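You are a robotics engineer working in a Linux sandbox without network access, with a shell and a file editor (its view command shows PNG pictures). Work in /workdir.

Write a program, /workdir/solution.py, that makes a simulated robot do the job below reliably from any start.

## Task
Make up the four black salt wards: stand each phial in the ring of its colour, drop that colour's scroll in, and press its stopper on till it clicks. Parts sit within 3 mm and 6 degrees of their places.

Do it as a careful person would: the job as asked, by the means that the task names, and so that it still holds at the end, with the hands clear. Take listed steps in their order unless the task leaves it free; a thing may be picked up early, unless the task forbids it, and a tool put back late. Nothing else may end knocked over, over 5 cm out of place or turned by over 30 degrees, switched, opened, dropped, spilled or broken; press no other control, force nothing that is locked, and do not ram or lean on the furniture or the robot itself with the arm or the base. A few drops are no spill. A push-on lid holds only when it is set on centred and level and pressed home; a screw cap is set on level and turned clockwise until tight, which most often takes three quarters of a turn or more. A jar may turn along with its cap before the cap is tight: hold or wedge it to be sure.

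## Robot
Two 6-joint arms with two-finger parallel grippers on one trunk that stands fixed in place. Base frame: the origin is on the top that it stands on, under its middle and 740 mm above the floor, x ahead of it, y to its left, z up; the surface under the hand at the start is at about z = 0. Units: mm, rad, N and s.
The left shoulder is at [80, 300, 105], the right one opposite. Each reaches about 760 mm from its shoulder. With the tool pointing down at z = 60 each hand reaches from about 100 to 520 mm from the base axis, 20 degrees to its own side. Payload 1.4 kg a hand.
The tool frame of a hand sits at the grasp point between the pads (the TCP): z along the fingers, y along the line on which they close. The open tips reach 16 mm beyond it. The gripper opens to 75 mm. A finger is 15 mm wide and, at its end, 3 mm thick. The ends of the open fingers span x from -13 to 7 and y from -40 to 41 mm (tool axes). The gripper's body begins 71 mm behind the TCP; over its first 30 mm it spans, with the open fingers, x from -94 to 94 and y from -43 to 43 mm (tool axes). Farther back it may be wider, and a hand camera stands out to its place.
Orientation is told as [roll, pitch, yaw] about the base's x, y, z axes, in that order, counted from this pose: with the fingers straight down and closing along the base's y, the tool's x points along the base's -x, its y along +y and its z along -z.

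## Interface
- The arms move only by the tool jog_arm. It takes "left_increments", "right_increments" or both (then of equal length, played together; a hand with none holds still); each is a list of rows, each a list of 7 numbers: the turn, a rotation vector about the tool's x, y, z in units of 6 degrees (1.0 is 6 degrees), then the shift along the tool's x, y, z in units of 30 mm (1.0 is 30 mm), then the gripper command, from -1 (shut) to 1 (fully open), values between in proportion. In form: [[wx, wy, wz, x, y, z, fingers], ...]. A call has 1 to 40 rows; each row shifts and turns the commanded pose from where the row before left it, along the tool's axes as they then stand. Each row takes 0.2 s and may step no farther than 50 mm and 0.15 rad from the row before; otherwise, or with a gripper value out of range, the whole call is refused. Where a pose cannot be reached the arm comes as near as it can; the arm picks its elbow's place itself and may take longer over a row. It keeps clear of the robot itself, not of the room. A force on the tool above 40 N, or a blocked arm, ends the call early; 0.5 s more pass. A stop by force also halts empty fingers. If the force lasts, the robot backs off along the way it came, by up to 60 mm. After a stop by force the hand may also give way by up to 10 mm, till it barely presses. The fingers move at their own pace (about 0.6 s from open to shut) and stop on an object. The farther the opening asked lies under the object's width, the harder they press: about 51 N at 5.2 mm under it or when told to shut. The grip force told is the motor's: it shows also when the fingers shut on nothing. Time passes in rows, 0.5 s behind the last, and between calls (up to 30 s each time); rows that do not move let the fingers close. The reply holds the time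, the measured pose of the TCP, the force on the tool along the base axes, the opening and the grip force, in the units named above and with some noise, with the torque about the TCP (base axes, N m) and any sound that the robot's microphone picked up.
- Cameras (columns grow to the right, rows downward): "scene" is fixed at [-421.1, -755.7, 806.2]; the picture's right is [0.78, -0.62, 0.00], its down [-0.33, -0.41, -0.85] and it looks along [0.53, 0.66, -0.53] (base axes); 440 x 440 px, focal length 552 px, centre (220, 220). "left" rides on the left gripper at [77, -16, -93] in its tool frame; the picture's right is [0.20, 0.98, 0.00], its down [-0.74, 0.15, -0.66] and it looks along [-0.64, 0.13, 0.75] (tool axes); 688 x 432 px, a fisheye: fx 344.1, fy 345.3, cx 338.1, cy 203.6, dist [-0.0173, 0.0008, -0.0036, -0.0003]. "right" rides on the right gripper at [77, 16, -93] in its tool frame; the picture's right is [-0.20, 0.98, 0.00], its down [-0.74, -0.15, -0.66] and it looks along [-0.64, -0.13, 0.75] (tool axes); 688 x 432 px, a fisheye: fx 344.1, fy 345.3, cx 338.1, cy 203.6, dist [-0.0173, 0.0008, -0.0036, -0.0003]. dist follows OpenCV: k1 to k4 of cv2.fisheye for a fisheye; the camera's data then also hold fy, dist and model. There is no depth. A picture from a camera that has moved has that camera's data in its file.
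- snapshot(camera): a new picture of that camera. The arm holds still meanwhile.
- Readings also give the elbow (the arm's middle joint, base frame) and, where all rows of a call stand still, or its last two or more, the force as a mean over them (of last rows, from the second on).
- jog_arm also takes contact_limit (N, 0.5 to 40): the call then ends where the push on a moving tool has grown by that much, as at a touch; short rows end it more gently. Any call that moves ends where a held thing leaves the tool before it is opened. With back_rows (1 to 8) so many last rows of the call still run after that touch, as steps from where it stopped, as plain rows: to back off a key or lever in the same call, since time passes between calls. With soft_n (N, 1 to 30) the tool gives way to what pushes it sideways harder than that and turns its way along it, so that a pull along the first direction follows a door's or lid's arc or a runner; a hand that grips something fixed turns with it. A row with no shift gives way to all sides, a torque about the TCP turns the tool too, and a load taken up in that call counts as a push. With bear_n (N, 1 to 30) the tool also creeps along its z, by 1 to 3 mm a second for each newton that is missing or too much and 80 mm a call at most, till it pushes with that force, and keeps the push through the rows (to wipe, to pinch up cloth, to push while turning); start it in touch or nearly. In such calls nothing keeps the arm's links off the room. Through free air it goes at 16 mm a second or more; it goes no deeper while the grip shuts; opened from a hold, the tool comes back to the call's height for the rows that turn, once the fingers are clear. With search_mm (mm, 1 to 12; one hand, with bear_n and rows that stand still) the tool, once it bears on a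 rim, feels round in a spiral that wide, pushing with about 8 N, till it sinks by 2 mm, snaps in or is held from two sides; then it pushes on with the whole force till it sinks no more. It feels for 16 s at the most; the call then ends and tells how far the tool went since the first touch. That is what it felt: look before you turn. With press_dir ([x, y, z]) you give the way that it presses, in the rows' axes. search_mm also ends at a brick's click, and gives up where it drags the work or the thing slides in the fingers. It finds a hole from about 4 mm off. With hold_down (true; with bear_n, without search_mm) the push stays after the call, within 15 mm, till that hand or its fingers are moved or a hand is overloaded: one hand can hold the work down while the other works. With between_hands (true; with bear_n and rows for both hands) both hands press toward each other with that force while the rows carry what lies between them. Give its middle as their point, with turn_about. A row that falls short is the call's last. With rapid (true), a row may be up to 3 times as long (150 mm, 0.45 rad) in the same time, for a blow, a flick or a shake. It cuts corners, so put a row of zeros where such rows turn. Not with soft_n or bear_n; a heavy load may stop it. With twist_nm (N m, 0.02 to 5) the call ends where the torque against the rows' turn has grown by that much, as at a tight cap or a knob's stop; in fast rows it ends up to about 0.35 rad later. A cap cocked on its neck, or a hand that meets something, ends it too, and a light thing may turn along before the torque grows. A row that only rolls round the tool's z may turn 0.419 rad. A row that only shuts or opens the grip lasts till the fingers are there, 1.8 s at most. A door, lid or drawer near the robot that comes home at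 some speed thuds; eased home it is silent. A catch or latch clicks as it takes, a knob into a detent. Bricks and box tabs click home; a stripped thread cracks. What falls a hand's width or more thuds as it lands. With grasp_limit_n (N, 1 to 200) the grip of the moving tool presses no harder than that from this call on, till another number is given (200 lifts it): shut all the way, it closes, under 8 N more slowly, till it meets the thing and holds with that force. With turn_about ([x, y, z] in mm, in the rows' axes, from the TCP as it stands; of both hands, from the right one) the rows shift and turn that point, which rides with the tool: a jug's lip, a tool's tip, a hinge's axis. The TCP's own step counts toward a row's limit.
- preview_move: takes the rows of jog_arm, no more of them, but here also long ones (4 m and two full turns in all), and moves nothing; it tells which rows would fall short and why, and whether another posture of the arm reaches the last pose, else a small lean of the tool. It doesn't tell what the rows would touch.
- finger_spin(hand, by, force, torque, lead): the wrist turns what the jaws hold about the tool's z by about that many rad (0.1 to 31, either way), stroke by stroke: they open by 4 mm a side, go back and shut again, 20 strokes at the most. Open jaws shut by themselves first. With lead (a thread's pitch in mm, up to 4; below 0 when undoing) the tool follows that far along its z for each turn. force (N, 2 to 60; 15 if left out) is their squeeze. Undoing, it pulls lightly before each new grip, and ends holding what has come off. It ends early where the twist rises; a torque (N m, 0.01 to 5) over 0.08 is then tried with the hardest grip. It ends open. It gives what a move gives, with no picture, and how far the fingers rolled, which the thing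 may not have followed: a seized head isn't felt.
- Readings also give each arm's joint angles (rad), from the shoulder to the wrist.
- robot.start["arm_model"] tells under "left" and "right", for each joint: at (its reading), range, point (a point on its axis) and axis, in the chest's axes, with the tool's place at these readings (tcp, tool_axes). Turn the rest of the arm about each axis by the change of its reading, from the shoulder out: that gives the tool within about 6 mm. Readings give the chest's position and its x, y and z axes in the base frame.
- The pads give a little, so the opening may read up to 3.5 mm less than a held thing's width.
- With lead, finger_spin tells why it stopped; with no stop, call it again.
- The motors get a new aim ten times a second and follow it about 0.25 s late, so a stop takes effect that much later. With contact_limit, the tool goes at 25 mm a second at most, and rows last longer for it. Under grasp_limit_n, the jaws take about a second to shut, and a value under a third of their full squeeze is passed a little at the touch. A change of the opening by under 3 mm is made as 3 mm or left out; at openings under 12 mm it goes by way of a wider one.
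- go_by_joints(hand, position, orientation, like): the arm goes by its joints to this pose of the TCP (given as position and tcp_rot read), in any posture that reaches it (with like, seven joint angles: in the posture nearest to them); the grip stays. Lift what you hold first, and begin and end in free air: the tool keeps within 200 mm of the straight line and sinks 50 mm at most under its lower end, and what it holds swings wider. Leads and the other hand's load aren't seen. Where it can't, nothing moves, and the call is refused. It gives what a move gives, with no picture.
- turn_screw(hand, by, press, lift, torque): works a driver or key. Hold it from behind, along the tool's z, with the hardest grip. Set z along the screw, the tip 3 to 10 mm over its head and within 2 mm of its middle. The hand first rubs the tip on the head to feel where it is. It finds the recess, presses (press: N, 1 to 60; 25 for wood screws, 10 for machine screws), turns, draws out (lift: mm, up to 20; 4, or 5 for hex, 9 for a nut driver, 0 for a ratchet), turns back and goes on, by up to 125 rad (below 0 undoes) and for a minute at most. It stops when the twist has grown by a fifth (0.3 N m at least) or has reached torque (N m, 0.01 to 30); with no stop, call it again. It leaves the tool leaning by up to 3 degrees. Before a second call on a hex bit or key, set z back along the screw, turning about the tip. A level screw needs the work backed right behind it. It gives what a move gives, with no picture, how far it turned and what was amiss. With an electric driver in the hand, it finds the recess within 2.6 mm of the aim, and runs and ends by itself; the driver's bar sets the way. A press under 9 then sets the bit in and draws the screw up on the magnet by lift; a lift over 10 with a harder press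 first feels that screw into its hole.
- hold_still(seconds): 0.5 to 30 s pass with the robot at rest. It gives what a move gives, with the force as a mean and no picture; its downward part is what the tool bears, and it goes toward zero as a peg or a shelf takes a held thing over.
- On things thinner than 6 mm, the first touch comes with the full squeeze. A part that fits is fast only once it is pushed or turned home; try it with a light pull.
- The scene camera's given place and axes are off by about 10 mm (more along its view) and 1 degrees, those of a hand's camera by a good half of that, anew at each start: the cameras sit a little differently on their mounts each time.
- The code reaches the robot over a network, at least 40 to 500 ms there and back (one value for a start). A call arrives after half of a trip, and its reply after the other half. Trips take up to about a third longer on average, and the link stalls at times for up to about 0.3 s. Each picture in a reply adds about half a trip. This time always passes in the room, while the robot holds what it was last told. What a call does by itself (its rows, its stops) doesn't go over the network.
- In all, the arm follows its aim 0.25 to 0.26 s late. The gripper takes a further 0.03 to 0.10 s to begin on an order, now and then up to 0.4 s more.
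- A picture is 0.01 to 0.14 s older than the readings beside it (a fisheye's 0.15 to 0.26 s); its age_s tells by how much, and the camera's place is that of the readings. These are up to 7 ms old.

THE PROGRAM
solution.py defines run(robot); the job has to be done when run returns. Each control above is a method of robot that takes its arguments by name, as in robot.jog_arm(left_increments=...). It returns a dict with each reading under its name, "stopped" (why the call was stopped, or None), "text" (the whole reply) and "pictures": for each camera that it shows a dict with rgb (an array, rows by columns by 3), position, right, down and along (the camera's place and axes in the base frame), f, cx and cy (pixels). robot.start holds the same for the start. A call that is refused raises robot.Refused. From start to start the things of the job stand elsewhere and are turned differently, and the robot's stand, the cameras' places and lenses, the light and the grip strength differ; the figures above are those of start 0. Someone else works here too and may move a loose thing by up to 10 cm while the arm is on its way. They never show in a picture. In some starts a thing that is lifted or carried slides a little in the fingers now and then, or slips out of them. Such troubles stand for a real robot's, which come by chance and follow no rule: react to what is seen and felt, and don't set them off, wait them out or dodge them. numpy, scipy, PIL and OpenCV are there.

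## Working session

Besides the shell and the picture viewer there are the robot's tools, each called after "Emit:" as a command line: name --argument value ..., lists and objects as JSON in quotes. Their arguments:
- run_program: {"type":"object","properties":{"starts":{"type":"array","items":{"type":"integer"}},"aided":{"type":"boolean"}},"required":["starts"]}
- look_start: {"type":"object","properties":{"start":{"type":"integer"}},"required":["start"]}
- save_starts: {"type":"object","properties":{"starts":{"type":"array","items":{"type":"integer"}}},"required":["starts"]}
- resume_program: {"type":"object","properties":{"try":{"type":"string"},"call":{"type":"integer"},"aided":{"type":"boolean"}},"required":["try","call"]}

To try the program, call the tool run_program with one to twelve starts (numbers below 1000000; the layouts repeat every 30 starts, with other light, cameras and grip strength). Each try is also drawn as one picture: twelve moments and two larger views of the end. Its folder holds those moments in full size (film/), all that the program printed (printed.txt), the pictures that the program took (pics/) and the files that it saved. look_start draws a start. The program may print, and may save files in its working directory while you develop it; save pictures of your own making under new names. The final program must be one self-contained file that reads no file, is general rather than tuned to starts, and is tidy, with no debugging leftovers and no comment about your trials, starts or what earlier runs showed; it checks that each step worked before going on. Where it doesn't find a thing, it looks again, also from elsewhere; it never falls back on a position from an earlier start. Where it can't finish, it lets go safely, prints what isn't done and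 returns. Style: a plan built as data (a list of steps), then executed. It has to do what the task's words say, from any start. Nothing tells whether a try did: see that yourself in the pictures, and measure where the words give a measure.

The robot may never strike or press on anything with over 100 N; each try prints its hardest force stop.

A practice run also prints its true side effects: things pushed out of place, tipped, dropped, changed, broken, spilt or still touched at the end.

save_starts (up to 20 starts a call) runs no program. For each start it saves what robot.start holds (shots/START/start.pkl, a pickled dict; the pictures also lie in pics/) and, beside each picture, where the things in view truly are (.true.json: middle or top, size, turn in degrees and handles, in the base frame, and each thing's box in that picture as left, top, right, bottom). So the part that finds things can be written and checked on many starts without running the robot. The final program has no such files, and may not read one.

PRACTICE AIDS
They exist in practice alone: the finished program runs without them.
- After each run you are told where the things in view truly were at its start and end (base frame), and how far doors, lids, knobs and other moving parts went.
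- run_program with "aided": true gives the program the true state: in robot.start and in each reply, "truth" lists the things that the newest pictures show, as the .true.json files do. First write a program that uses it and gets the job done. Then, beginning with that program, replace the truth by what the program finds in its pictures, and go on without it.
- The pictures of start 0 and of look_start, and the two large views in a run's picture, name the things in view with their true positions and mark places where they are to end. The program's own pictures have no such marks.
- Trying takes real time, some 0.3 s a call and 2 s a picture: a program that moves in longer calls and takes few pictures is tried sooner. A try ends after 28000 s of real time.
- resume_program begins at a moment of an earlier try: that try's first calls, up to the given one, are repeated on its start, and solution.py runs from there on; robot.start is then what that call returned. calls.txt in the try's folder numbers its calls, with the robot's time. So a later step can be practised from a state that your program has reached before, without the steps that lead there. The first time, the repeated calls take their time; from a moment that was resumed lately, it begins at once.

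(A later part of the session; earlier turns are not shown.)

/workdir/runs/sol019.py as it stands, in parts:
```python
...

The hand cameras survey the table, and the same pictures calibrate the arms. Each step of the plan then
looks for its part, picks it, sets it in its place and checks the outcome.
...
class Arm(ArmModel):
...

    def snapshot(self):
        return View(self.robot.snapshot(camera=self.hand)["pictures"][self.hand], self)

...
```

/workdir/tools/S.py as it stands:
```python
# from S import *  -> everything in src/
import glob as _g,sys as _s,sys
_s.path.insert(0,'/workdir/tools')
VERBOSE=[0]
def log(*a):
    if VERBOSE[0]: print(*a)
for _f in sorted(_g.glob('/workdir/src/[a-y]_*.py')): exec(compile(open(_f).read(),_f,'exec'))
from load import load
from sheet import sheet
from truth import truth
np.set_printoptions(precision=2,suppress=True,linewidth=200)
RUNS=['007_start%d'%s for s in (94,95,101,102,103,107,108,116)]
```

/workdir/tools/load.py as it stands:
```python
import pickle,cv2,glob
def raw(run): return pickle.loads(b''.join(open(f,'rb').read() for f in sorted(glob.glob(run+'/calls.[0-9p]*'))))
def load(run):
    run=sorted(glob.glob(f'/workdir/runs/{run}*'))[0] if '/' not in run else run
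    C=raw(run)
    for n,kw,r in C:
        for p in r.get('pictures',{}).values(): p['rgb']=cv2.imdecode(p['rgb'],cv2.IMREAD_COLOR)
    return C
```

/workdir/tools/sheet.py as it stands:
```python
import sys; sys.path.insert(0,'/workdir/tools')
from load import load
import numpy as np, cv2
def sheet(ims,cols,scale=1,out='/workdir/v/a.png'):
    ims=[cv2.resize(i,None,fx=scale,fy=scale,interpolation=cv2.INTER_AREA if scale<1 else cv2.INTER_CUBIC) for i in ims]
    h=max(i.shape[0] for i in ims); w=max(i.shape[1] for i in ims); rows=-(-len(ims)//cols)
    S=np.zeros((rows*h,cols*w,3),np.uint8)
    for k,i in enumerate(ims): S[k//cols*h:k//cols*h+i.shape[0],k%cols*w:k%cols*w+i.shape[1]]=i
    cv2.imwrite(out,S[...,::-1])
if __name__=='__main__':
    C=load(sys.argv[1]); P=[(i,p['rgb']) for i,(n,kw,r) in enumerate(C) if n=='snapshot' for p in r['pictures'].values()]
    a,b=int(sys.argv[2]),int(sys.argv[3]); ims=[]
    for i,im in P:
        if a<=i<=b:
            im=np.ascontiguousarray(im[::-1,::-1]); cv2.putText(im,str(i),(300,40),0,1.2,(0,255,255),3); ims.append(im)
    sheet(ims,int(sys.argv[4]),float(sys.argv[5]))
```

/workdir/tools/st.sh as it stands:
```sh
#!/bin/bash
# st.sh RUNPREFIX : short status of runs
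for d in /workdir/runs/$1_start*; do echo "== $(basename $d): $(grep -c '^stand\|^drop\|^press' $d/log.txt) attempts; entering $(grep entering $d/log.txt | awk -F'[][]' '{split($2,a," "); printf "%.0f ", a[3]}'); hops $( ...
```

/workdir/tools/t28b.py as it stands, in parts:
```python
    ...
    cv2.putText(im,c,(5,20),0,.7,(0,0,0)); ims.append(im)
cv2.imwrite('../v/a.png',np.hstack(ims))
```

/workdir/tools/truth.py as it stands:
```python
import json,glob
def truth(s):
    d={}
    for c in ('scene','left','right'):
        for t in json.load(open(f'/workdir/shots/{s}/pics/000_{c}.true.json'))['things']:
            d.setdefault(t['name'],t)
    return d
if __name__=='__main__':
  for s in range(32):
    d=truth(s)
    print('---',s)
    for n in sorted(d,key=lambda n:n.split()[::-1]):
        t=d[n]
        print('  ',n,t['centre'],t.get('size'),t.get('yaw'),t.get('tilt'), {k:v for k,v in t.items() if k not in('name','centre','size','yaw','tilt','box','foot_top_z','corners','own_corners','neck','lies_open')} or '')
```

Emit:
run_program --starts '[11,6,16,23,25,26,27,29]' --aided true

```text
start 11: the program ran to its end; ended at 604 s after 330 calls; force stops 0; side effects: none; picture: runs/019_start11/film.png
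truly, at the start (base frame, mm): soapstone holder middle [341.0, 134.0, 16.0], turned 176.0 degrees; green phial middle [359.0, 423.0, 54.0], turned -84.0 degrees; green scroll middle [314.0, -62.0, 18.0], turned -113.0 degrees; yellow phial middle [228.0, 409.0, 54.0], turned -84.0 degrees; yellow scroll middle [374.0, -166.0, 36.0], turned -2.0 degrees; red phial middle [435.0, 341.0, 54.0], turned -84.0 degrees; red scroll middle [179.0, -53.0, 18.0], turned -52.0 degrees; blue phial middle [303.0, 327.0, 54.0], turned -84.0 degrees; blue scroll middle [501.0, -196.0, 36.0], turned 85.0 degrees; green stopper middle [428.0, -176.0, 30.0], turned 102.0 degrees; yellow stopper middle [333.0, -288.0, 12.0], turned -90.0 degrees; red stopper middle [447.0, -109.0, 30.0], turned -88.0 degrees; phial board middle [332.0, 380.0, 9.0], turned -84.0 degrees; stopper board middle [360.0, -159.0, 9.0], turned -90.0 degrees; ward set leaflet middle [626.0, 129.0, 133.0], turned -89.0 degrees; purple t-shirt middle [190.0, -490.0, 26.0], its own corners (two of the hem, then the upper outer ends) [[102.0, -443.0, 2.0], [218.0, -561.0, 2.0], [237.0, -539.0, 16.0], [168.0, -416.0, 1.0]], the middle of its top edge [297.0, -554.0, 8.0], 20% lying open
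truly, at the end (base frame, mm): soapstone holder middle [341.0, 134.0, 16.0], turned 176.0 degrees; green phial middle [423.0, 128.0, 60.0], turned -131.0 degrees; green scroll middle [421.0, 127.0, 80.0], turned -99.0 degrees; yellow phial middle [369.0, 132.0, 60.0], turned -113.0 degrees; yellow scroll middle [369.0, 131.0, 80.0], turned 16.0 degrees; red phial middle [314.0, 137.0, 60.0], turned -114.0 degrees; red scroll middle [313.0, 135.0, 80.0], turned -13.0 degrees; blue phial middle [260.0, 140.0, 60.0], turned -108.0 degrees; blue scroll middle [260.0, 140.0, 80.0], turned 151.0 degrees; green stopper middle [423.0, 128.0, 113.0], turned 137.0 degrees; yellow stopper middle [369.0, 132.0, 113.0], turned -78.0 degrees; red stopper middle [314.0, 137.0, 113.0], turned -52.0 degrees; blue stopper middle [260.0, 140.0, 113.0], turned -119.0 degrees; stopper board middle [360.0, -159.0, 9.0], turned -90.0 degrees; phial board middle [332.0, 380.0, 9.0], turned -84.0 degrees; purple t-shirt middle [190.0, -490.0, 26.0], its own corners (two of the hem, then the upper outer ends) [[102.0, -443.0, 2.0], [218.0, -561.0, 2.0], [237.0, -539.0, 16.0], [168.0, -416.0, 1.0]], the middle of its top edge [297.0, -554.0, 8.0], 20% lying open
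setback: the blue stopper has shifted

start 6: the program ran to its end; ended at 642 s after 351 calls; force stops 0; side effects: none; picture: runs/019_start6/film.png
truly, at the start (base frame, mm): soapstone holder middle [349.0, -98.0, 16.0], turned 25.0 degrees; green phial middle [390.0, 230.0, 54.0], turned -91.0 degrees; green scroll middle [479.0, -489.0, 18.0], turned -83.0 degrees; yellow phial middle [258.0, 233.0, 54.0], turned -91.0 degrees; yellow scroll middle [467.0, -250.0, 18.0], turned 52.0 degrees; red phial middle [454.0, 139.0, 54.0], turned -91.0 degrees; red scroll middle [157.0, -235.0, 18.0], turned 93.0 degrees; blue phial middle [322.0, 142.0, 54.0], turned -91.0 degrees; blue scroll middle [353.0, -463.0, 18.0], turned -155.0 degrees; green stopper middle [317.0, -245.0, 12.0], turned 150.0 degrees; yellow stopper middle [423.0, -260.0, 12.0], turned 78.0 degrees; red stopper middle [387.0, -338.0, 30.0], turned 93.0 degrees; blue stopper middle [211.0, -482.0, 12.0], turned 9.0 degrees; stopper board middle [360.0, -359.0, 9.0], turned -90.0 degrees; phial board middle [357.0, 191.0, 9.0], turned -91.0 degrees; ward set leaflet middle [632.0, -74.0, 133.0], turned -90.0 degrees
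truly, at the end (base frame, mm): soapstone holder middle [349.0, -98.0, 16.0], turned 25.0 degrees; green phial middle [276.0, -133.0, 60.0], turned -142.0 degrees; green scroll middle [277.0, -132.0, 80.0], turned -17.0 degrees; yellow phial middle [325.0, -110.0, 60.0], turned -110.0 degrees; yellow scroll middle [325.0, -108.0, 80.0], turned 76.0 degrees; red phial middle [373.0, -87.0, 60.0], turned -125.0 degrees; red scroll middle [372.0, -88.0, 80.0], turned 151.0 degrees; blue phial middle [422.0, -63.0, 60.0], turned -160.0 degrees; blue scroll middle [421.0, -63.0, 80.0], turned -91.0 degrees; green stopper middle [276.0, -133.0, 113.0], turned -180.0 degrees; yellow stopper middle [325.0, -110.0, 113.0], turned 54.0 degrees; red stopper middle [373.0, -87.0, 113.0], turned 129.0 degrees; blue stopper middle [422.0, -63.0, 113.0], turned 80.0 degrees; phial board middle [357.0, 191.0, 9.0], turned -91.0 degrees; stopper board middle [360.0, -359.0, 9.0], turned -90.0 degrees

start 16: the program ran to its end; ended at 593 s after 333 calls; force stops 0; side effects: none; picture: runs/019_start16/film.png
truly, at the start (base frame, mm): soapstone holder middle [368.0, 87.0, 16.0], turned -47.0 degrees; green phial middle [385.0, 428.0, 54.0], turned -89.0 degrees; green scroll middle [442.0, -264.0, 18.0], turned -124.0 degrees; yellow phial middle [253.0, 425.0, 54.0], turned -89.0 degrees; yellow scroll middle [475.0, -113.0, 36.0], turned -40.0 degrees; red phial middle [453.0, 339.0, 54.0], turned -89.0 degrees; red scroll middle [215.0, -40.0, 8.0], turned 179.0 degrees; blue phial middle [321.0, 336.0, 54.0], turned -89.0 degrees; blue scroll middle [332.0, -135.0, 36.0], turned -63.0 degrees; green stopper middle [340.0, -178.0, 30.0], turned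 -85.0 degrees; yellow stopper middle [381.0, -110.0, 30.0], turned -151.0 degrees; red stopper middle [388.0, -265.0, 12.0], turned 5.0 degrees; blue stopper middle [196.0, -192.0, 30.0], turned 83.0 degrees; phial board middle [354.0, 387.0, 9.0], turned -89.0 degrees; stopper board middle [338.0, -141.0, 9.0], turned -91.0 degrees; purple t-shirt middle [190.0, -490.0, 26.0], its own corners (two of the hem, then the upper outer ends) [[102.0, -443.0, 2.0], [218.0, -561.0, 2.0], [237.0, -539.0, 16.0], [168.0, -416.0, 1.0]], the middle of its top edge [297.0, -554.0, 8.0], 20% lying open
truly, at the end (base frame, mm): soapstone holder middle [368.0, 87.0, 16.0], turned -47.0 degrees; green phial middle [314.0, 146.0, 60.0], turned -142.0 degrees; green scroll middle [312.0, 145.0, 80.0], turned -75.0 degrees; yellow phial middle [350.0, 106.0, 60.0], turned -155.0 degrees; yellow scroll middle [350.0, 106.0, 80.0], turned -9.0 degrees; red phial middle [386.0, 67.0, 60.0], turned -137.0 degrees; red scroll middle [384.0, 66.0, 80.0], turned 173.0 degrees; blue phial middle [423.0, 27.0, 60.0], turned -137.0 degrees; blue scroll middle [423.0, 25.0, 80.0], turned -45.0 degrees; green stopper middle [314.0, 146.0, 113.0], turned -55.0 degrees; yellow stopper middle [350.0, 106.0, 113.0], turned -133.0 degrees; red stopper middle [386.0, 67.0, 113.0], turned 40.0 degrees; blue stopper middle [423.0, 27.0, 113.0], turned 119.0 degrees; stopper board middle [338.0, -141.0, 9.0], turned -91.0 degrees; phial board middle [354.0, 387.0, 9.0], turned -89.0 degrees; purple t-shirt middle [190.0, -490.0, 26.0], its own corners (two of the hem, then the upper outer ends) [[102.0, -443.0, 2.0], [218.0, -561.0, 2.0], [237.0, -539.0, 16.0], [168.0, -416.0, 1.0]], the middle of its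 top edge [297.0, -554.0, 8.0], 20% lying open

start 23: the program ran to its end; ended at 651 s after 354 calls; force stops 0; side effects: none; picture: runs/019_start23/film.png
truly, at the start (base frame, mm): soapstone holder middle [422.0, 15.0, 16.0], turned 83.0 degrees; green phial middle [392.0, 331.0, 54.0], turned -90.0 degrees; green scroll middle [401.0, -384.0, 18.0], turned -59.0 degrees; yellow phial middle [260.0, 331.0, 54.0], turned -90.0 degrees; yellow scroll middle [309.0, -388.0, 18.0], turned 166.0 degrees; red phial middle [458.0, 241.0, 54.0], turned -90.0 degrees; blue phial middle [326.0, 241.0, 54.0], turned -90.0 degrees; blue scroll middle [433.0, -132.0, 18.0], turned -35.0 degrees; green stopper middle [455.0, -253.0, 30.0], turned -121.0 degrees; yellow stopper middle [453.0, -178.0, 13.0], turned -64.0 degrees; red stopper middle [341.0, -149.0, 12.0], turned 135.0 degrees; blue stopper middle [262.0, -285.0, 30.0], turned 72.0 degrees; stopper board middle [356.0, -272.0, 9.0], turned -87.0 degrees; phial board middle [360.0, 291.0, 9.0], turned -90.0 degrees; ward set leaflet middle [622.0, 46.0, 133.0], turned -89.0 degrees; purple t-shirt middle [190.0, -590.0, 26.0], its own corners (two of the hem, then the upper outer ends) [[102.0, -543.0, 2.0], [218.0, -661.0, 2.0], [237.0, -639.0, 16.0], [168.0, -516.0, 1.0]], the middle of its top edge [297.0, -654.0, 8.0], 20% lying open
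truly, at the end (base frame, mm): soapstone holder middle [422.0, 15.0, 16.0], turned 83.0 degrees; green phial middle [412.0, -65.0, 60.0], turned -144.0 degrees; green scroll middle [411.0, -65.0, 80.0], turned -17.0 degrees; yellow phial middle [419.0, -12.0, 60.0], turned 162.0 degrees; yellow scroll middle [418.0, -13.0, 80.0], turned -134.0 degrees; red phial middle [425.0, 42.0, 60.0], turned -120.0 degrees; red scroll middle [424.0, 43.0, 80.0], turned -148.0 degrees; blue phial middle [432.0, 96.0, 60.0], turned -149.0 degrees; blue scroll middle [431.0, 94.0, 80.0], turned -2.0 degrees; green stopper middle [412.0, -65.0, 113.0], turned -92.0 degrees; yellow stopper middle [419.0, -12.0, 113.0], turned 173.0 degrees; red stopper middle [425.0, 42.0, 113.0], turned 164.0 degrees; blue stopper middle [432.0, 96.0, 113.0], turned 156.0 degrees; stopper board middle [356.0, -272.0, 9.0], turned -87.0 degrees; phial board middle [360.0, 291.0, 9.0], turned -90.0 degrees; purple t-shirt middle [190.0, -590.0, 26.0], its own corners (two of the hem, then the upper outer ends) [[102.0, -543.0, 2.0], [218.0, -661.0, 2.0], [237.0, -639.0, 16.0], [168.0, -516.0, 1.0]], the middle of its top edge [297.0, -654.0, 8.0], 20% lying open

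start 25: the program ran to its end; ended at 768 s after 365 calls; force stops 0; side effects: none; picture: runs/019_start25/film.png
truly, at the start (base frame, mm): soapstone holder middle [352.0, 71.0, 16.0], turned -5.0 degrees; green phial middle [392.0, 431.0, 54.0], turned -90.0 degrees; green scroll middle [358.0, -94.0, 36.0], turned -96.0 degrees; yellow phial middle [260.0, 431.0, 54.0], turned -90.0 degrees; yellow scroll middle [436.0, -246.0, 18.0], turned -150.0 degrees; red phial middle [458.0, 341.0, 54.0], turned -90.0 degrees; red scroll middle [274.0, -102.0, 36.0], turned -81.0 degrees; blue phial middle [326.0, 341.0, 54.0], turned -90.0 degrees; blue scroll middle [437.0, -69.0, 18.0], turned -134.0 degrees; green stopper middle [366.0, -141.0, 30.0], turned -137.0 degrees; yellow stopper middle [383.0, -279.0, 12.0], turned 162.0 degrees; red stopper middle [549.0, -162.0, 12.0], turned -34.0 degrees; phial board middle [360.0, 391.0, 9.0], turned -90.0 degrees; stopper board middle [360.0, -159.0, 9.0], turned -90.0 degrees; ward set leaflet middle [617.0, 116.0, 133.0], turned -90.0 degrees; purple t-shirt middle [190.0, -490.0, 26.0], its own corners (two of the hem, then the upper outer ends) [[102.0, -443.0, 2.0], [218.0, -561.0, 2.0], [237.0, -539.0, 16.0], [168.0, -416.0, 1.0]], the middle of its top edge [297.0, -554.0, 8.0], 20% lying open
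truly, at the end (base frame, mm): soapstone holder middle [352.0, 71.0, 16.0], turned -5.0 degrees; green phial middle [272.0, 78.0, 60.0], turned -162.0 degrees; green scroll middle [272.0, 77.0, 80.0], turned -97.0 degrees; yellow phial middle [326.0, 74.0, 60.0], turned -158.0 degrees; yellow scroll middle [327.0, 74.0, 80.0], turned -99.0 degrees; red phial middle [379.0, 69.0, 60.0], turned -138.0 degrees; red scroll middle [379.0, 70.0, 80.0], turned -54.0 degrees; blue phial middle [433.0, 64.0, 60.0], turned -132.0 degrees; blue scroll middle [431.0, 63.0, 80.0], turned -113.0 degrees; green stopper middle [272.0, 78.0, 113.0], turned -101.0 degrees; yellow stopper middle [326.0, 74.0, 113.0], turned -155.0 degrees; red stopper middle [379.0, 69.0, 113.0], turned 171.0 degrees; blue stopper middle [432.0, 64.0, 113.0], turned -9.0 degrees; stopper board middle [360.0, -159.0, 9.0], turned -90.0 degrees; phial board middle [360.0, 391.0, 9.0], turned -90.0 degrees; purple t-shirt middle [190.0, -490.0, 26.0], its own corners (two of the hem, then the upper outer ends) [[102.0, -443.0, 2.0], [218.0, -561.0, 2.0], [237.0, -539.0, 16.0], [168.0, -416.0, 1.0]], the middle of its top edge [297.0, -554.0, 8.0], 20% lying open

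start 26: the program ran to its end; ended at 666 s after 364 calls; force stops 0; side effects: none; picture: runs/019_start26/film.png
truly, at the start (base frame, mm): soapstone holder middle [341.0, 40.0, 16.0], turned -155.0 degrees; green phial middle [385.0, 435.0, 54.0], turned -95.0 degrees; green scroll middle [305.0, -187.0, 36.0], turned -87.0 degrees; yellow phial middle [254.0, 446.0, 54.0], turned -95.0 degrees; yellow scroll middle [464.0, -58.0, 8.0], turned 0.0 degrees; red phial middle [444.0, 340.0, 54.0], turned -95.0 degrees; red scroll middle [179.0, -91.0, 18.0], turned -166.0 degrees; blue phial middle [312.0, 351.0, 54.0], turned -95.0 degrees; blue scroll middle [314.0, -86.0, 36.0], turned 179.0 degrees; green stopper middle [337.0, -272.0, 12.0], turned -119.0 degrees; yellow stopper middle [487.0, -281.0, 12.0], turned -4.0 degrees; red stopper middle [420.0, -41.0, 12.0], turned -79.0 degrees; blue stopper middle [157.0, -187.0, 12.0], turned 12.0 degrees; phial board middle [350.0, 398.0, 9.0], turned -95.0 degrees; stopper board middle [360.0, -159.0, 9.0], turned -90.0 degrees; ward set leaflet middle [617.0, 116.0, 133.0], turned -90.0 degrees
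truly, at the end (base frame, mm): soapstone holder middle [341.0, 40.0, 16.0], turned -155.0 degrees; green phial middle [414.0, 74.0, 60.0], turned -148.0 degrees; green scroll middle [414.0, 74.0, 80.0], turned -79.0 degrees; yellow phial middle [365.0, 52.0, 60.0], turned -131.0 degrees; yellow scroll middle [367.0, 52.0, 80.0], turned -118.0 degrees; red phial middle [317.0, 28.0, 60.0], turned -154.0 degrees; red scroll middle [317.0, 29.0, 80.0], turned -178.0 degrees; blue phial middle [268.0, 5.0, 60.0], turned -106.0 degrees; blue scroll middle [268.0, 6.0, 80.0], turned -161.0 degrees; green stopper middle [414.0, 74.0, 113.0], turned -72.0 degrees; yellow stopper middle [365.0, 52.0, 113.0], turned 43.0 degrees; red stopper middle [317.0, 28.0, 113.0], turned -95.0 degrees; blue stopper middle [268.0, 5.0, 113.0], turned 13.0 degrees; stopper board middle [360.0, -159.0, 9.0], turned -90.0 degrees; phial board middle [350.0, 398.0, 9.0], turned -95.0 degrees; purple t-shirt middle [190.0, -490.0, 26.0], its own corners (two of the hem, then the upper outer ends) [[102.0, -443.0, 2.0], [218.0, -561.0, 2.0], [237.0, -539.0, 16.0], [168.0, -416.0, 1.0]], the middle of its top edge [297.0, -554.0, 8.0], 20% lying open
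setback: there is no room to put the yellow scroll

start 27: the program ran to its end; ended at 743 s after 336 calls; force stops 0; side effects: none; picture: runs/019_start27/film.png
truly, at the start (base frame, mm): soapstone holder middle [305.0, 83.0, 16.0], turned 47.0 degrees; green phial middle [390.0, 394.0, 54.0], turned -90.0 degrees; green scroll middle [407.0, -129.0, 36.0], turned -158.0 degrees; yellow phial middle [258.0, 394.0, 54.0], turned -90.0 degrees; yellow scroll middle [390.0, -301.0, 8.0], turned 1.0 degrees; red phial middle [455.0, 303.0, 54.0], turned -90.0 degrees; red scroll middle [208.0, -107.0, 8.0], turned -178.0 degrees; blue phial middle [323.0, 304.0, 54.0], turned -90.0 degrees; blue scroll middle [332.0, -85.0, 18.0], turned 138.0 degrees; green stopper middle [444.0, -314.0, 12.0], turned -56.0 degrees; yellow stopper middle [328.0, -142.0, 30.0], turned 119.0 degrees; red stopper middle [324.0, -294.0, 12.0], turned -21.0 degrees; blue stopper middle [253.0, -215.0, 30.0], turned 128.0 degrees; phial board middle [358.0, 354.0, 9.0], turned -90.0 degrees; stopper board middle [348.0, -202.0, 9.0], turned -89.0 degrees; ward set leaflet middle [628.0, 110.0, 133.0], turned -91.0 degrees
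truly, at the end (base frame, mm): soapstone holder middle [305.0, 83.0, 16.0], turned 47.0 degrees; green phial middle [250.0, 24.0, 60.0], turned -157.0 degrees; green scroll middle [250.0, 25.0, 80.0], turned -137.0 degrees; yellow phial middle [287.0, 63.0, 60.0], turned 137.0 degrees; yellow scroll middle [287.0, 64.0, 80.0], turned 139.0 degrees; red phial middle [324.0, 103.0, 60.0], turned -127.0 degrees; red scroll middle [324.0, 104.0, 80.0], turned 159.0 degrees; blue phial middle [360.0, 142.0, 60.0], turned -82.0 degrees; blue scroll middle [359.0, 142.0, 80.0], turned 139.0 degrees; green stopper middle [250.0, 24.0, 113.0], turned -2.0 degrees; yellow stopper middle [287.0, 63.0, 113.0], turned 150.0 degrees; red stopper middle [324.0, 103.0, 113.0], turned 116.0 degrees; blue stopper middle [360.0, 142.0, 113.0], turned 158.0 degrees; stopper board middle [348.0, -202.0, 9.0], turned -89.0 degrees; phial board middle [358.0, 354.0, 9.0], turned -90.0 degrees; purple t-shirt middle [190.0, -540.0, 26.0], its own corners (two of the hem, then the upper outer ends) [[102.0, -493.0, 2.0], [218.0, -611.0, 2.0], [237.0, -589.0, 16.0], [168.0, -466.0, 1.0]], the middle of its top edge [297.0, -604.0, 8.0], 20% lying open

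start 29: the program ran to its end; ended at 840 s after 452 calls; force stops 0; side effects: none; picture: runs/019_start29/film.png
truly, at the start (base frame, mm): soapstone holder middle [287.0, 107.0, 16.0], turned 134.0 degrees; green phial middle [392.0, 431.0, 54.0], turned -90.0 degrees; green scroll middle [368.0, -203.0, 36.0], turned 17.0 degrees; yellow phial middle [260.0, 431.0, 54.0], turned -90.0 degrees; yellow scroll middle [307.0, -164.0, 36.0], turned 31.0 degrees; red phial middle [458.0, 341.0, 54.0], turned -90.0 degrees; red scroll middle [260.0, -68.0, 18.0], turned -158.0 degrees; blue phial middle [326.0, 341.0, 54.0], turned -90.0 degrees; green stopper middle [423.0, -232.0, 30.0], turned 89.0 degrees; yellow stopper middle [381.0, -40.0, 12.0], turned -30.0 degrees; red stopper middle [303.0, -53.0, 12.0], turned 57.0 degrees; blue stopper middle [206.0, -222.0, 13.0], turned 112.0 degrees; stopper board middle [367.0, -201.0, 9.0], turned -90.0 degrees; phial board middle [360.0, 391.0, 9.0], turned -90.0 degrees; ward set leaflet middle [621.0, 141.0, 133.0], turned -90.0 degrees; purple t-shirt middle [190.0, -490.0, 26.0], its own corners (two of the hem, then the upper outer ends) [[102.0, -443.0, 2.0], [218.0, -561.0, 2.0], [237.0, -539.0, 16.0], [168.0, -416.0, 1.0]], the middle of its top edge [297.0, -554.0, 8.0], 20% lying open
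truly, at the end (base frame, mm): soapstone holder middle [287.0, 107.0, 16.0], turned 134.0 degrees; green phial middle [343.0, 48.0, 60.0], turned -143.0 degrees; green scroll middle [343.0, 50.0, 80.0], turned 40.0 degrees; yellow phial middle [306.0, 88.0, 60.0], turned -170.0 degrees; yellow scroll middle [305.0, 89.0, 80.0], turned 61.0 degrees; red phial middle [269.0, 127.0, 60.0], turned -138.0 degrees; red scroll middle [268.0, 127.0, 80.0], turned -135.0 degrees; blue phial middle [231.0, 165.0, 60.0], turned -143.0 degrees; blue scroll middle [230.0, 164.0, 80.0], turned -151.0 degrees; green stopper middle [343.0, 48.0, 113.0], turned 125.0 degrees; yellow stopper middle [306.0, 88.0, 113.0], turned -29.0 degrees; red stopper middle [269.0, 127.0, 113.0], turned 69.0 degrees; blue stopper middle [231.0, 165.0, 113.0], turned -139.0 degrees; stopper board middle [367.0, -201.0, 9.0], turned -90.0 degrees; phial board middle [360.0, 391.0, 9.0], turned -90.0 degrees; purple t-shirt middle [190.0, -490.0, 26.0], its own corners (two of the hem, then the upper outer ends) [[102.0, -443.0, 2.0], [218.0, -561.0, 2.0], [237.0, -539.0, 16.0], [168.0, -416.0, 1.0]], the middle of its top edge [297.0, -554.0, 8.0], 20% lying open
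setback: the blue stopper won't go into the phial
setback: the blue stopper won't go into the phial
```

```bash
cd /workdir/tools; ./st.sh 019 14; grep -n "" ../runs/019_start29/log.txt | sed -n '/press blue/,/press yellow/p' | grep -v "miss\|votes\|route" | cut -c1-170 | head -120
```

```text
== 019_start11: 13 attempts; entering -9 -0 -7 -8 0 -8 -7 -9 -9 -7 -7 -6 -7 -7 ; hops 13; slid 1
304:  SETBACK the blue stopper has shifted
LEFT []
== 019_start16: 12 attempts; entering -9 -7 -10 -8 -8 -10 -11 -8 1 -6 -6 -7 -7 ; hops 13; slid 2
LEFT []
== 019_start23: 12 attempts; entering -10 1 -14 -10 -10 -9 -10 -9 -8 -7 -6 -7 -6 ; hops 12; slid 8
LEFT []
== 019_start25: 12 attempts; entering -0 -9 -8 -9 -10 -9 -7 -8 -8 -6 -7 -6 -6 ; hops 13; slid 1
LEFT []
== 019_start26: 13 attempts; entering -9 -7 -9 -10 -9 -10 -9 -7 -7 -6 -6 -6 ; hops 14; slid 1
236:  SETBACK there is no room to put the yellow scroll
LEFT []
== 019_start27: 12 attempts; entering -7 -8 -8 -9 -9 -8 -8 -8 -6 -6 -7 -6 ; hops 14; slid 0
LEFT []
== 019_start29: 14 attempts; entering -8 -9 -8 -7 -8 -9 -12 -10 -6 -6 -4 -2 -1 -3 -1 -0 0 -2 2 1 1 1 1 0 1 -0 -6 -6 ; hops 14; slid 24
396:  SETBACK the blue stopper won't go into the phial
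464:  SETBACK the blue stopper won't go into the phial
LEFT []
== 019_start6: 12 attempts; entering -6 -1 -1 -9 -9 -10 -8 -7 -8 -9 -6 -6 -6 -6 ; hops 12; slid 6
LEFT []
292:press blue 258
293:   hop blue stopper right lean -70 cost 22.8 direct 25.4 to [ 305.  -204.    31.2   -0.5    0.9    0. ]
295:   view 73 yst:2 bst:3 [ 0.02  0.01 -0.04 -0.09 -0.01  0.02]
296:   found blue stopper 0.86 [ 204.8  -222.16   14.49   -0.89    0.      0.45]
297:   grasp shift [ 0.2  0.1 -0. ] at [ 205.2 -219.8   24.8] [ 204.82 -221.77   14.86   -0.94   -0.      0.45]
298:   at grasp [ 0.4 -0.3  0.9]
299:   gripped 25.7 50.3 [ 0.2 -1.1  1.6]
300:   load (0, 0, 0) 0.89 0.88 [-0.9  0.2  0. ] 2.6
301:   view 74 yst:2 [-0.01 -0.01 -0.01 -0.01  0.    0.01]
303:   load (0, 0, 0) 0.98 0.89 [-0.   0.   0.3] 2.3
304:   view 75  [0. 0. 0. 0. 0. 0.]
305:   set down [0.7 0.5 1.3] 2.12367605815953
306:   view 76  [0. 0. 0. 0. 0. 0.]
307:   found blue stopper 0.72 [ 308.88 -202.73   32.      0.      0.      1.  ]
308:   hop blue stopper left lean 25 cost 1.1 direct 1.1 to [232.6 166.4 116.1   0.    0.    1. ]
311:   view 77 bst:8 [ 0.02  0.01  0.   -0.   -0.01  0.  ]
312:   grasp shift [-0.1  0.6  0.1] at [ 306.  -197.8   41.7] [ 308.23 -201.49   32.22   -0.01    0.01    1.  ]
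313:   at grasp [-0.9  0.1  1. ]
314:   gripped 26.0 49.7 [-1.5 -0.7  0.8]
315:   load (0, 0, 0) 0.49 0.91 [ 1.1 -0.3 -2.5] 9.7
316:   load (0, 0, 0) 0.49 0.89 [ 1.3 -0.2 -5.7] 7.7
317:   slid? (0, 0, 0) 0.93 0.81 [-0.3   0.43  2.37  0.19 -0.   -0.07]
318:   load (0, 0, 0) 0.49 0.88 [ 1.2 -0.4 -6.9] 6.8
319:   slid? (0, 0, 0) 0.93 0.86 [ 0.93 -0.34 -1.66  0.33 -0.01 -0.09]
320:   view 78  [0. 0. 0. 0. 0. 0.]
322:   load (0, 0, 0) 0.51 0.92 [0.4 0.2 0.2] 2.3
323:   load (0, 0, 0) 0.51 0.92 [0.4 0.3 0.5] 2.2
324:   slid? (0, 0, 0) 0.93 0.9 [ 0.03 -0.    0.14 -0.04  0.    0.01]
325:   load (0, 0, 0) 0.51 0.93 [1.1 1.1 0.3] 1.7
326:   slid? (0, 0, 0) 0.93 0.94 [-1.99  0.37  2.9   0.01 -0.01 -0.  ]
327:   view 79 bri:1 yst:1 bph:1 rsc:7 rst:1 [-0.05 -0.02 -0.01 -0.02  0.03  0.04]
328:   aim [-8.5  6.5 71.3] lean 14 [232.6 166.4 116.1]
329:   load (0, 0, 0) 0.51 0.92 [0.1 0.2 0.1] 2.1
330:   load (0, 0, 0) 0.51 0.93 [0.2 0.3 0.4] 2.0
331:   slid? (0, 0, 0) 0.92 0.91 [ 0.04 -0.21 -0.23 -0.04 -0.    0.01]
332:   load (0, 0, 0) 0.51 0.93 [0.8 1.  0.1] 1.6
333:   slid? (0, 0, 0) 0.92 0.94 [-0.23 -0.48 -2.05  0.27 -0.01 -0.03]
334:   view 80 bri:0 yst:1 bph:2 [ 0.01  0.   -0.    0.01 -0.01  0.02]
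335:   trust 3
336:   aim [-1.   0.2 20.2] lean 14 [232.6 166.4 116.1]
340:   entering (0, 0) [ 2.4 -0.7 -4.2] 2.9
341:   slid? (0, 0, 0) 0.93 0.88 [-0.79 -0.28 -1.61  0.2  -0.01 -0.03]
342:   slid? (0, 0, 0) 0.93 0.94 [ 0.26 -0.46 -2.83  0.24 -0.01 -0.03]
343:   view 81 bri:1 yst:1 bph:2 [-0.03  0.01 -0.01  0.01  0.06  0.03]
344:   aim [ 2.8 -1.3 24.2] lean 2 [232.6 166.4 116. ]
346:   entering (0, 0) [ 1.4 -0.3 -1.9] 3.6
347:   load (0, 0, 0) 0.71 0.88 [-0.4 -0.4 -0.7] 5.0
348:   load (0, 0, 0) 0.71 0.88 [-0.4 -0.6 -2.6] 4.4
349:   slid? (2, 0, 0) 0.89 1.02 [-0.06 -0.03  0.33  0.1  -0.    0.  ]
350:   view 82 bri:1 bph:2 rst:1 [-0.02 -0.01 -0.02 -0.01  0.03  0.  ]
351:   aim [-1.4 -0.3 23.4] lean 2 [232.6 166.4 116. ]
353:   entering (1.2, 0) [ 1.7 -0.6 -1.3] 4.9
354:   load (0, 0, 0) 0.7 0.88 [-0.3 -0.3 -0.5] 4.1
355:   load (0, 0, 0) 0.7 0.88 [-0.3 -0.5 -2.2] 3.7
356:   slid? (0, 0, 0) 0.89 1.08 [-0.16  0.02  0.51  0.1  -0.    0.  ]
357:   view 83 bri:2 bph:2 rst:1 [-0.02 -0.   -0.02 -0.02  0.02  0.01]
358:   aim [ 0.9  0.8 23.5] lean 2 [232.6 166.4 116. ]
361:   entering (-1.2, 0) [-1.  -1.1 -2.7] 5.4
362:   load (0, 0, 0) 0.72 0.86 [-0.3 -0.3 -0.5] 3.2
363:   load (0, 0, 0) 0.72 0.86 [-0.4 -0.4 -1.8] 2.7
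364:   slid? (0, 0, 8) 0.9 1.06 [ 0.3  -0.05 -0.32  0.03 -0.   -0.  ]
365:   view 84 bri:1 bph:2 rst:1 [-0.02 -0.01 -0.03 -0.06  0.04  0.  ]
366:   aim [-1.7  1.5 23. ] lean 2 [232.6 166.4 116. ]
369:   entering (0, 1) [ 0.5 -1.1 -1.2] 2.7
370:   load (0, 0, 0) 0.69 0.88 [-0.3 -0.2 -0.3] 2.9
371:   load (0, 0, 0) 0.69 0.88 [-0.3 -0.3 -1.3] 2.7
372:   slid? (2, 0, 0) 0.89 1.1 [-0.02 -0.01  0.29  0.09 -0.    0.  ]
373:   view 85 bri:1 bph:2 rst:2 [-0.   -0.   -0.02 -0.04 -0.03  0.03]
374:   aim [-0.2  0.4 23.2] lean 2 [232.6 166.5 116. ]
377:   entering (0, -1) [ 0.5 -0.3 -0. ] 5.3
378:   load (0, 0, 0) 0.68 0.88 [-0.2 -0.2 -0.3] 2.7
379:   load (0, 0, 0) 0.68 0.88 [-0.2 -0.2 -1.4] 2.5
380:   slid? (0, 0, 0) 0.89 1.09 [-0.3   0.08  0.67  0.09  0.    0.  ]
381:   view 86 bri:1 bph:2 rst:1 [-0.01  0.   -0.   -0.   -0.    0.02]
382:   aim [-0.3  0.7 23.3] lean 2 [232.6 166.5 116. ]
384:   entering (2.4, 0) [-0.6 -0.7  0.5] 6.0
385:   load (0, 0, 0) 0.68 0.88 [-0.1 -0.1 -0.4] 3.0
386:   load (0, 0, 0) 0.68 0.88 [-0.  -0.1 -1.6] 2.7
387:   slid? (0, 0, 0) 0.88 1.11 [-0.09  0.06  0.36  0.08 -0.    0.  ]
388:   view 87 bri:1 bph:1 rst:1 [-0.01 -0.   -0.01 -0.02  0.02  0.  ]
389:   aim [ 1.8 -0.4 23.6] lean 3 [232.7 166.4 116. ]
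391:   entering (-2.4, 0) [-0.2 -0.8 -2.1] 5.9
392:   load (0, 0, 0) 0.65 0.86 [-0.2 -0.1 -0.1] 1.2
393:   load (0, 0, 0) 0.65 0.85 [-0.3 -0.2 -0.4] 1.1
394:   slid? (2, 0, 0) 0.86 1.04 [ 0.16  0.23 -0.29  0.01 -0.    0.  ]
395:   view 88 bri:1 bph:2 rst:1 [-0.02  0.01 -0.01 -0.04  0.04 -0.  ]
396:  SETBACK the blue stopper won't go into the phial
397:press blue 326
399:   load (0, 0, 0) 0.66 0.85 [-0.1 -0.1 -0.2] 3.3
400:   load (0, 0, 0) 0.66 0.85 [-0.1 -0.1 -0.9] 3.3
401:   slid? (0, 0, 0) 0.86 1.07 [-0.29 -0.02  0.66  0.08  0.    0.  ]
402:   view 89 rri:1 gri:1 bri:1 yst:2 yri:1 rph:2 gph:2 bph:1 yph:2 rst:1 gst:1 [-0.   -0.02 -0.04  0.03  0.07 -0.07]
403:   aim [ 1.  -0.  24.7] lean 3 [232.7 166.5 116. ]
404:   load (0, 0, 0) 0.72 0.82 [-0.2 -0.1  0.1] 1.7
405:   view 90 rri:1 bri:1 yst:1 yri:1 rph:1 gph:3 bph:2 yph:1 rst:1 gst:1 [-0.01 -0.02 -0.02  0.02  0.03 -0.04]
406:   trust 3
407:   aim [-1.  -0.1 20.4] lean 4 [232.7 166.5 116. ]
411:   entering (0, 0) [ 3.5 -0.   1.5] 5.8
412:   load (0, 0, 0) 0.7 0.83 [-0.  -0.1 -0.2] 2.7
413:   load (0, 0, 0) 0.7 0.83 [-0.  -0.1 -0.8] 2.7
414:   slid? (2, 0, 24) 0.94 1.04 [-0.1  -0.15  0.25  0.02 -0.01  0.  ]
415:   view 91 rri:1 bri:1 yst:2 yri:1 rph:2 gph:3 bph:3 yph:2 rst:1 gst:1 [-0.06 -0.01 -0.04 -0.02  0.07 -0.04]
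416:   aim [-0.8  1.1 22.4] lean 4 [232.7 166.5 116. ]
418:   entering (0, 0) [4.8 0.4 0.8] 5.1
419:   load (0, 0, 0) 0.7 0.83 [ 0.  -0.  -0.1] 3.7
420:   load (0, 0, 0) 0.7 0.83 [ 0.1 -0.  -0.6] 3.6
421:   slid? (2, 0, 24) 0.94 1.06 [-0.45  0.19  0.94  0.09  0.    0.  ]
422:   view 92 rri:1 bri:2 yst:1 yri:1 rph:2 gph:3 bph:3 yph:1 rst:1 gst:1 [ 0.02 -0.   -0.03  0.01  0.03 -0.08]
423:   aim [-0.2  0.5 23.5] lean 5 [232.7 166.5 116. ]
425:   entering (1.2, 0) [ 5.2 -0.4  1.4] 6.1
426:   load (0, 0, 0) 0.67 0.82 [ 0.   0.  -0.1] 1.7
427:   load (0, 0, 0) 0.67 0.82 [ 0.1  0.  -0.2] 1.7
428:   slid? (2, 0, 24) 0.92 1.05 [-0.48  0.08  0.86  0.08  0.    0.  ]
429:   view 93 rri:1 bri:2 yst:1 yri:1 rph:2 gph:3 bph:3 yph:2 rst:1 gst:1 [-0.04 -0.02 -0.01  0.04  0.01 -0.03]
430:   aim [ 0.3 -1.5 22.1] lean 5 [232.7 166.5 116. ]
432:   entering (-1.2, 0) [4.5 0.1 1.3] 6.2
433:   load (0, 0, 0) 0.68 0.83 [-0.  -0.  -0.1] 1.4
434:   view 94 rri:1 bri:1 yst:1 yri:1 rph:1 gph:2 bph:3 yph:4 rst:1 gst:1 [-0.13 -0.02 -0.03  0.    0.08  0.01]
435:   aim [-0.8  1.4 23. ] lean 6 [232.7 166.5 116. ]
441:   entering (0, 1) [6.5 0.6 1.2] 7.2
```

```bash
cd /workdir/tools; cat > tv.py <<'EOF'
# tv.py RUN "thing name" VIEW.. : truth and pictures at these world-view numbers
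from S import *
C=load(sys.argv[1]); S_=[(i,r) for i,(n,kw,r) in enumerate(C) if n=='snapshot']; ims=[]
for v in map(int,sys.argv[3:]):
    i,r=S_[v]; print(v,i,[(t['centre'],t['yaw'],t['tilt']) for t in r.get('truth',[]) if t['name']==sys.argv[2]])
    im=list(r['pictures'].values())[0]['rgb'].copy(); cv2.putText(im,str(v),(5,25),0,.8,(255,255,255),2); ims.append(im)
ims=ims[:6]; ims+=[ims[0]*0]*(len(ims)%2)
import os; os.system('rm -f ../v/a.png'); cv2.imwrite('../v/a.png',np.vstack([np.hstack(ims[i:i+2]) for i in range(0,len(ims),2)])[...,::-1])
EOF
python3 tv.py 019_start29 "blue stopper" 73 76 77 78 80 82 74 75 79 81 83 88 94 97 98 99 100; grep -n "" ../runs/019_start29/log.txt | sed -n '464,520p' | grep -v "miss\|votes\|route" | cut -c1-170
```

```text
73 259 [([206.0, -222.0, 13.0], 112.0, 63)]
76 274 [([309.0, -205.0, 32.0], 31.0, 90)]
77 277 [([309.0, -205.0, 32.0], 31.0, 90)]
78 284 [([310.0, -207.0, 60.0], 30.0, 90)]
80 288 [([232.0, 164.0, 138.0], 66.0, 78)]
82 298 [([231.0, 164.0, 138.0], 76.0, 67)]
74 266 [([208.0, -224.0, 40.0], 113.0, 63)]
75 268 [([303.0, -207.0, 58.0], 32.0, 88)]
79 286 [([225.0, 170.0, 189.0], 66.0, 78)]
81 294 [([234.0, 164.0, 139.0], 67.0, 78)]
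83 302 [([234.0, 165.0, 138.0], 77.0, 66)]
88 325 [([232.0, 166.0, 136.0], 79.0, 64)]
94 347 [([233.0, 169.0, 136.0], 153.0, 64)]
97 363 [([236.0, 168.0, 137.0], 153.0, 64)]
98 370 [([231.0, 170.0, 135.0], 153.0, 64)]
99 372 [([308.0, 214.0, 41.0], 99.0, 64)]
100 378 [([307.0, 213.0, 13.0], 100.0, 63)]
464:  SETBACK the blue stopper won't go into the phial
466:   load (0, 0, 0) 0.75 0.84 [-0.1 -0.1  0. ] 1.7
467:   view 99 rri:1 bri:0 rph:2 gph:2 bph:5 yph:1 rsc:3 ysc:1 rst:3 gst:2 [ 0.01 -0.03  0.02  0.13  0.02  0.03]
468:   set down [ 0.3 -0.6  2.7] 3.5860842154082215
469:   view 100 rri:1 bri:1 rph:1 bph:4 yph:1 rsc:3 ysc:1 rst:2 gst:3 [0.02 0.02 0.02 0.01 0.06 0.06]
470:   found blue stopper 0.74 [305.14 215.03  14.49  -0.84   0.3    0.45]
472:   view 101 bri:1 bph:2 yph:1 rsc:4 ysc:14 rst:1 gst:1 bst:2 [-0.05  0.01  0.    0.04 -0.    0.04]
474:   view 102 rri:1 bri:1 rph:2 gph:3 bph:2 yph:2 rsc:3 gsc:1 ysc:15 rst:1 gst:2 bst:0 [-0.04  0.02  0.03 -0.    0.08  0.01]
476:   view 103 rri:1 gri:1 bri:0 yst:1 yri:1 rph:1 gph:2 bph:2 yph:1 rsc:5 gsc:5 rst:1 bst:2 [ 0.01 -0.01 -0.02  0.01  0.03 -0.06]
485:press blue 385
486:   hop blue stopper left lean -30 cost 10.0 direct 10.0 to [232.7 166.5 115.9   0.    0.    1. ]
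488:   view 104 bri:2 bph:1 bsc:11 bst:1 [-0.06  0.01 -0.01 -0.03  0.03  0.1 ]
489:   found blue stopper 0.82 [306.65 214.69  14.49  -0.84   0.3    0.45]
490:   grasp shift [ 0.1 -0.   0.1] at [301.  217.1  23. ] [306.33 214.35  14.51  -0.85   0.31   0.45]
491:   at grasp [1.1 0.4 0.7]
492:   gripped 26.0 49.9 [1.8 0.2 1.2]
493:   load (0, 0, 0) 0.91 0.9 [-0.1 -0.  -0.3] 0.9
494:   view 105 bri:2 bph:2 bsc:20 [ 0.01  0.02  0.02 -0.02 -0.06  0.04]
496:   load (0, 0, 0) 0.86 0.84 [-0.3 -0.  -0.2] 1.6
497:   view 106 rri:1 bri:1 yst:1 yri:1 rph:4 yph:2 rst:1 gst:1 [ 0.02  0.01 -0.02  0.01  0.04 -0.03]
499:   trust -1
501:   load (0, 0, 0) 0.98 0.92 [-0.   0.  -0.5] 1.5
502:   view 107 rri:1 yst:1 bph:1 rst:0 gst:1 [-0.03  0.03  0.   -0.03  0.04  0.01]
504:   load (0, 0, 0) 0.79 0.93 [ 0.  -0.1 -0.5] 2.2
505:   view 108 rri:1 bri:1 rph:1 bph:2 yph:2 rst:1 [-0.03  0.01  0.01  0.01  0.07  0.02]
507:   load (0, 0, 0) 0.95 0.92 [-0.1  0.  -0.3] 0.7
508:   view 109 rri:0 gri:0 bri:1 yst:1 yri:1 rph:1 gph:2 bph:2 yph:1 rsc:9 gsc:9 rst:1 gst:1 [ 0.01  0.    0.01  0.02  0.02 -0.05]
```

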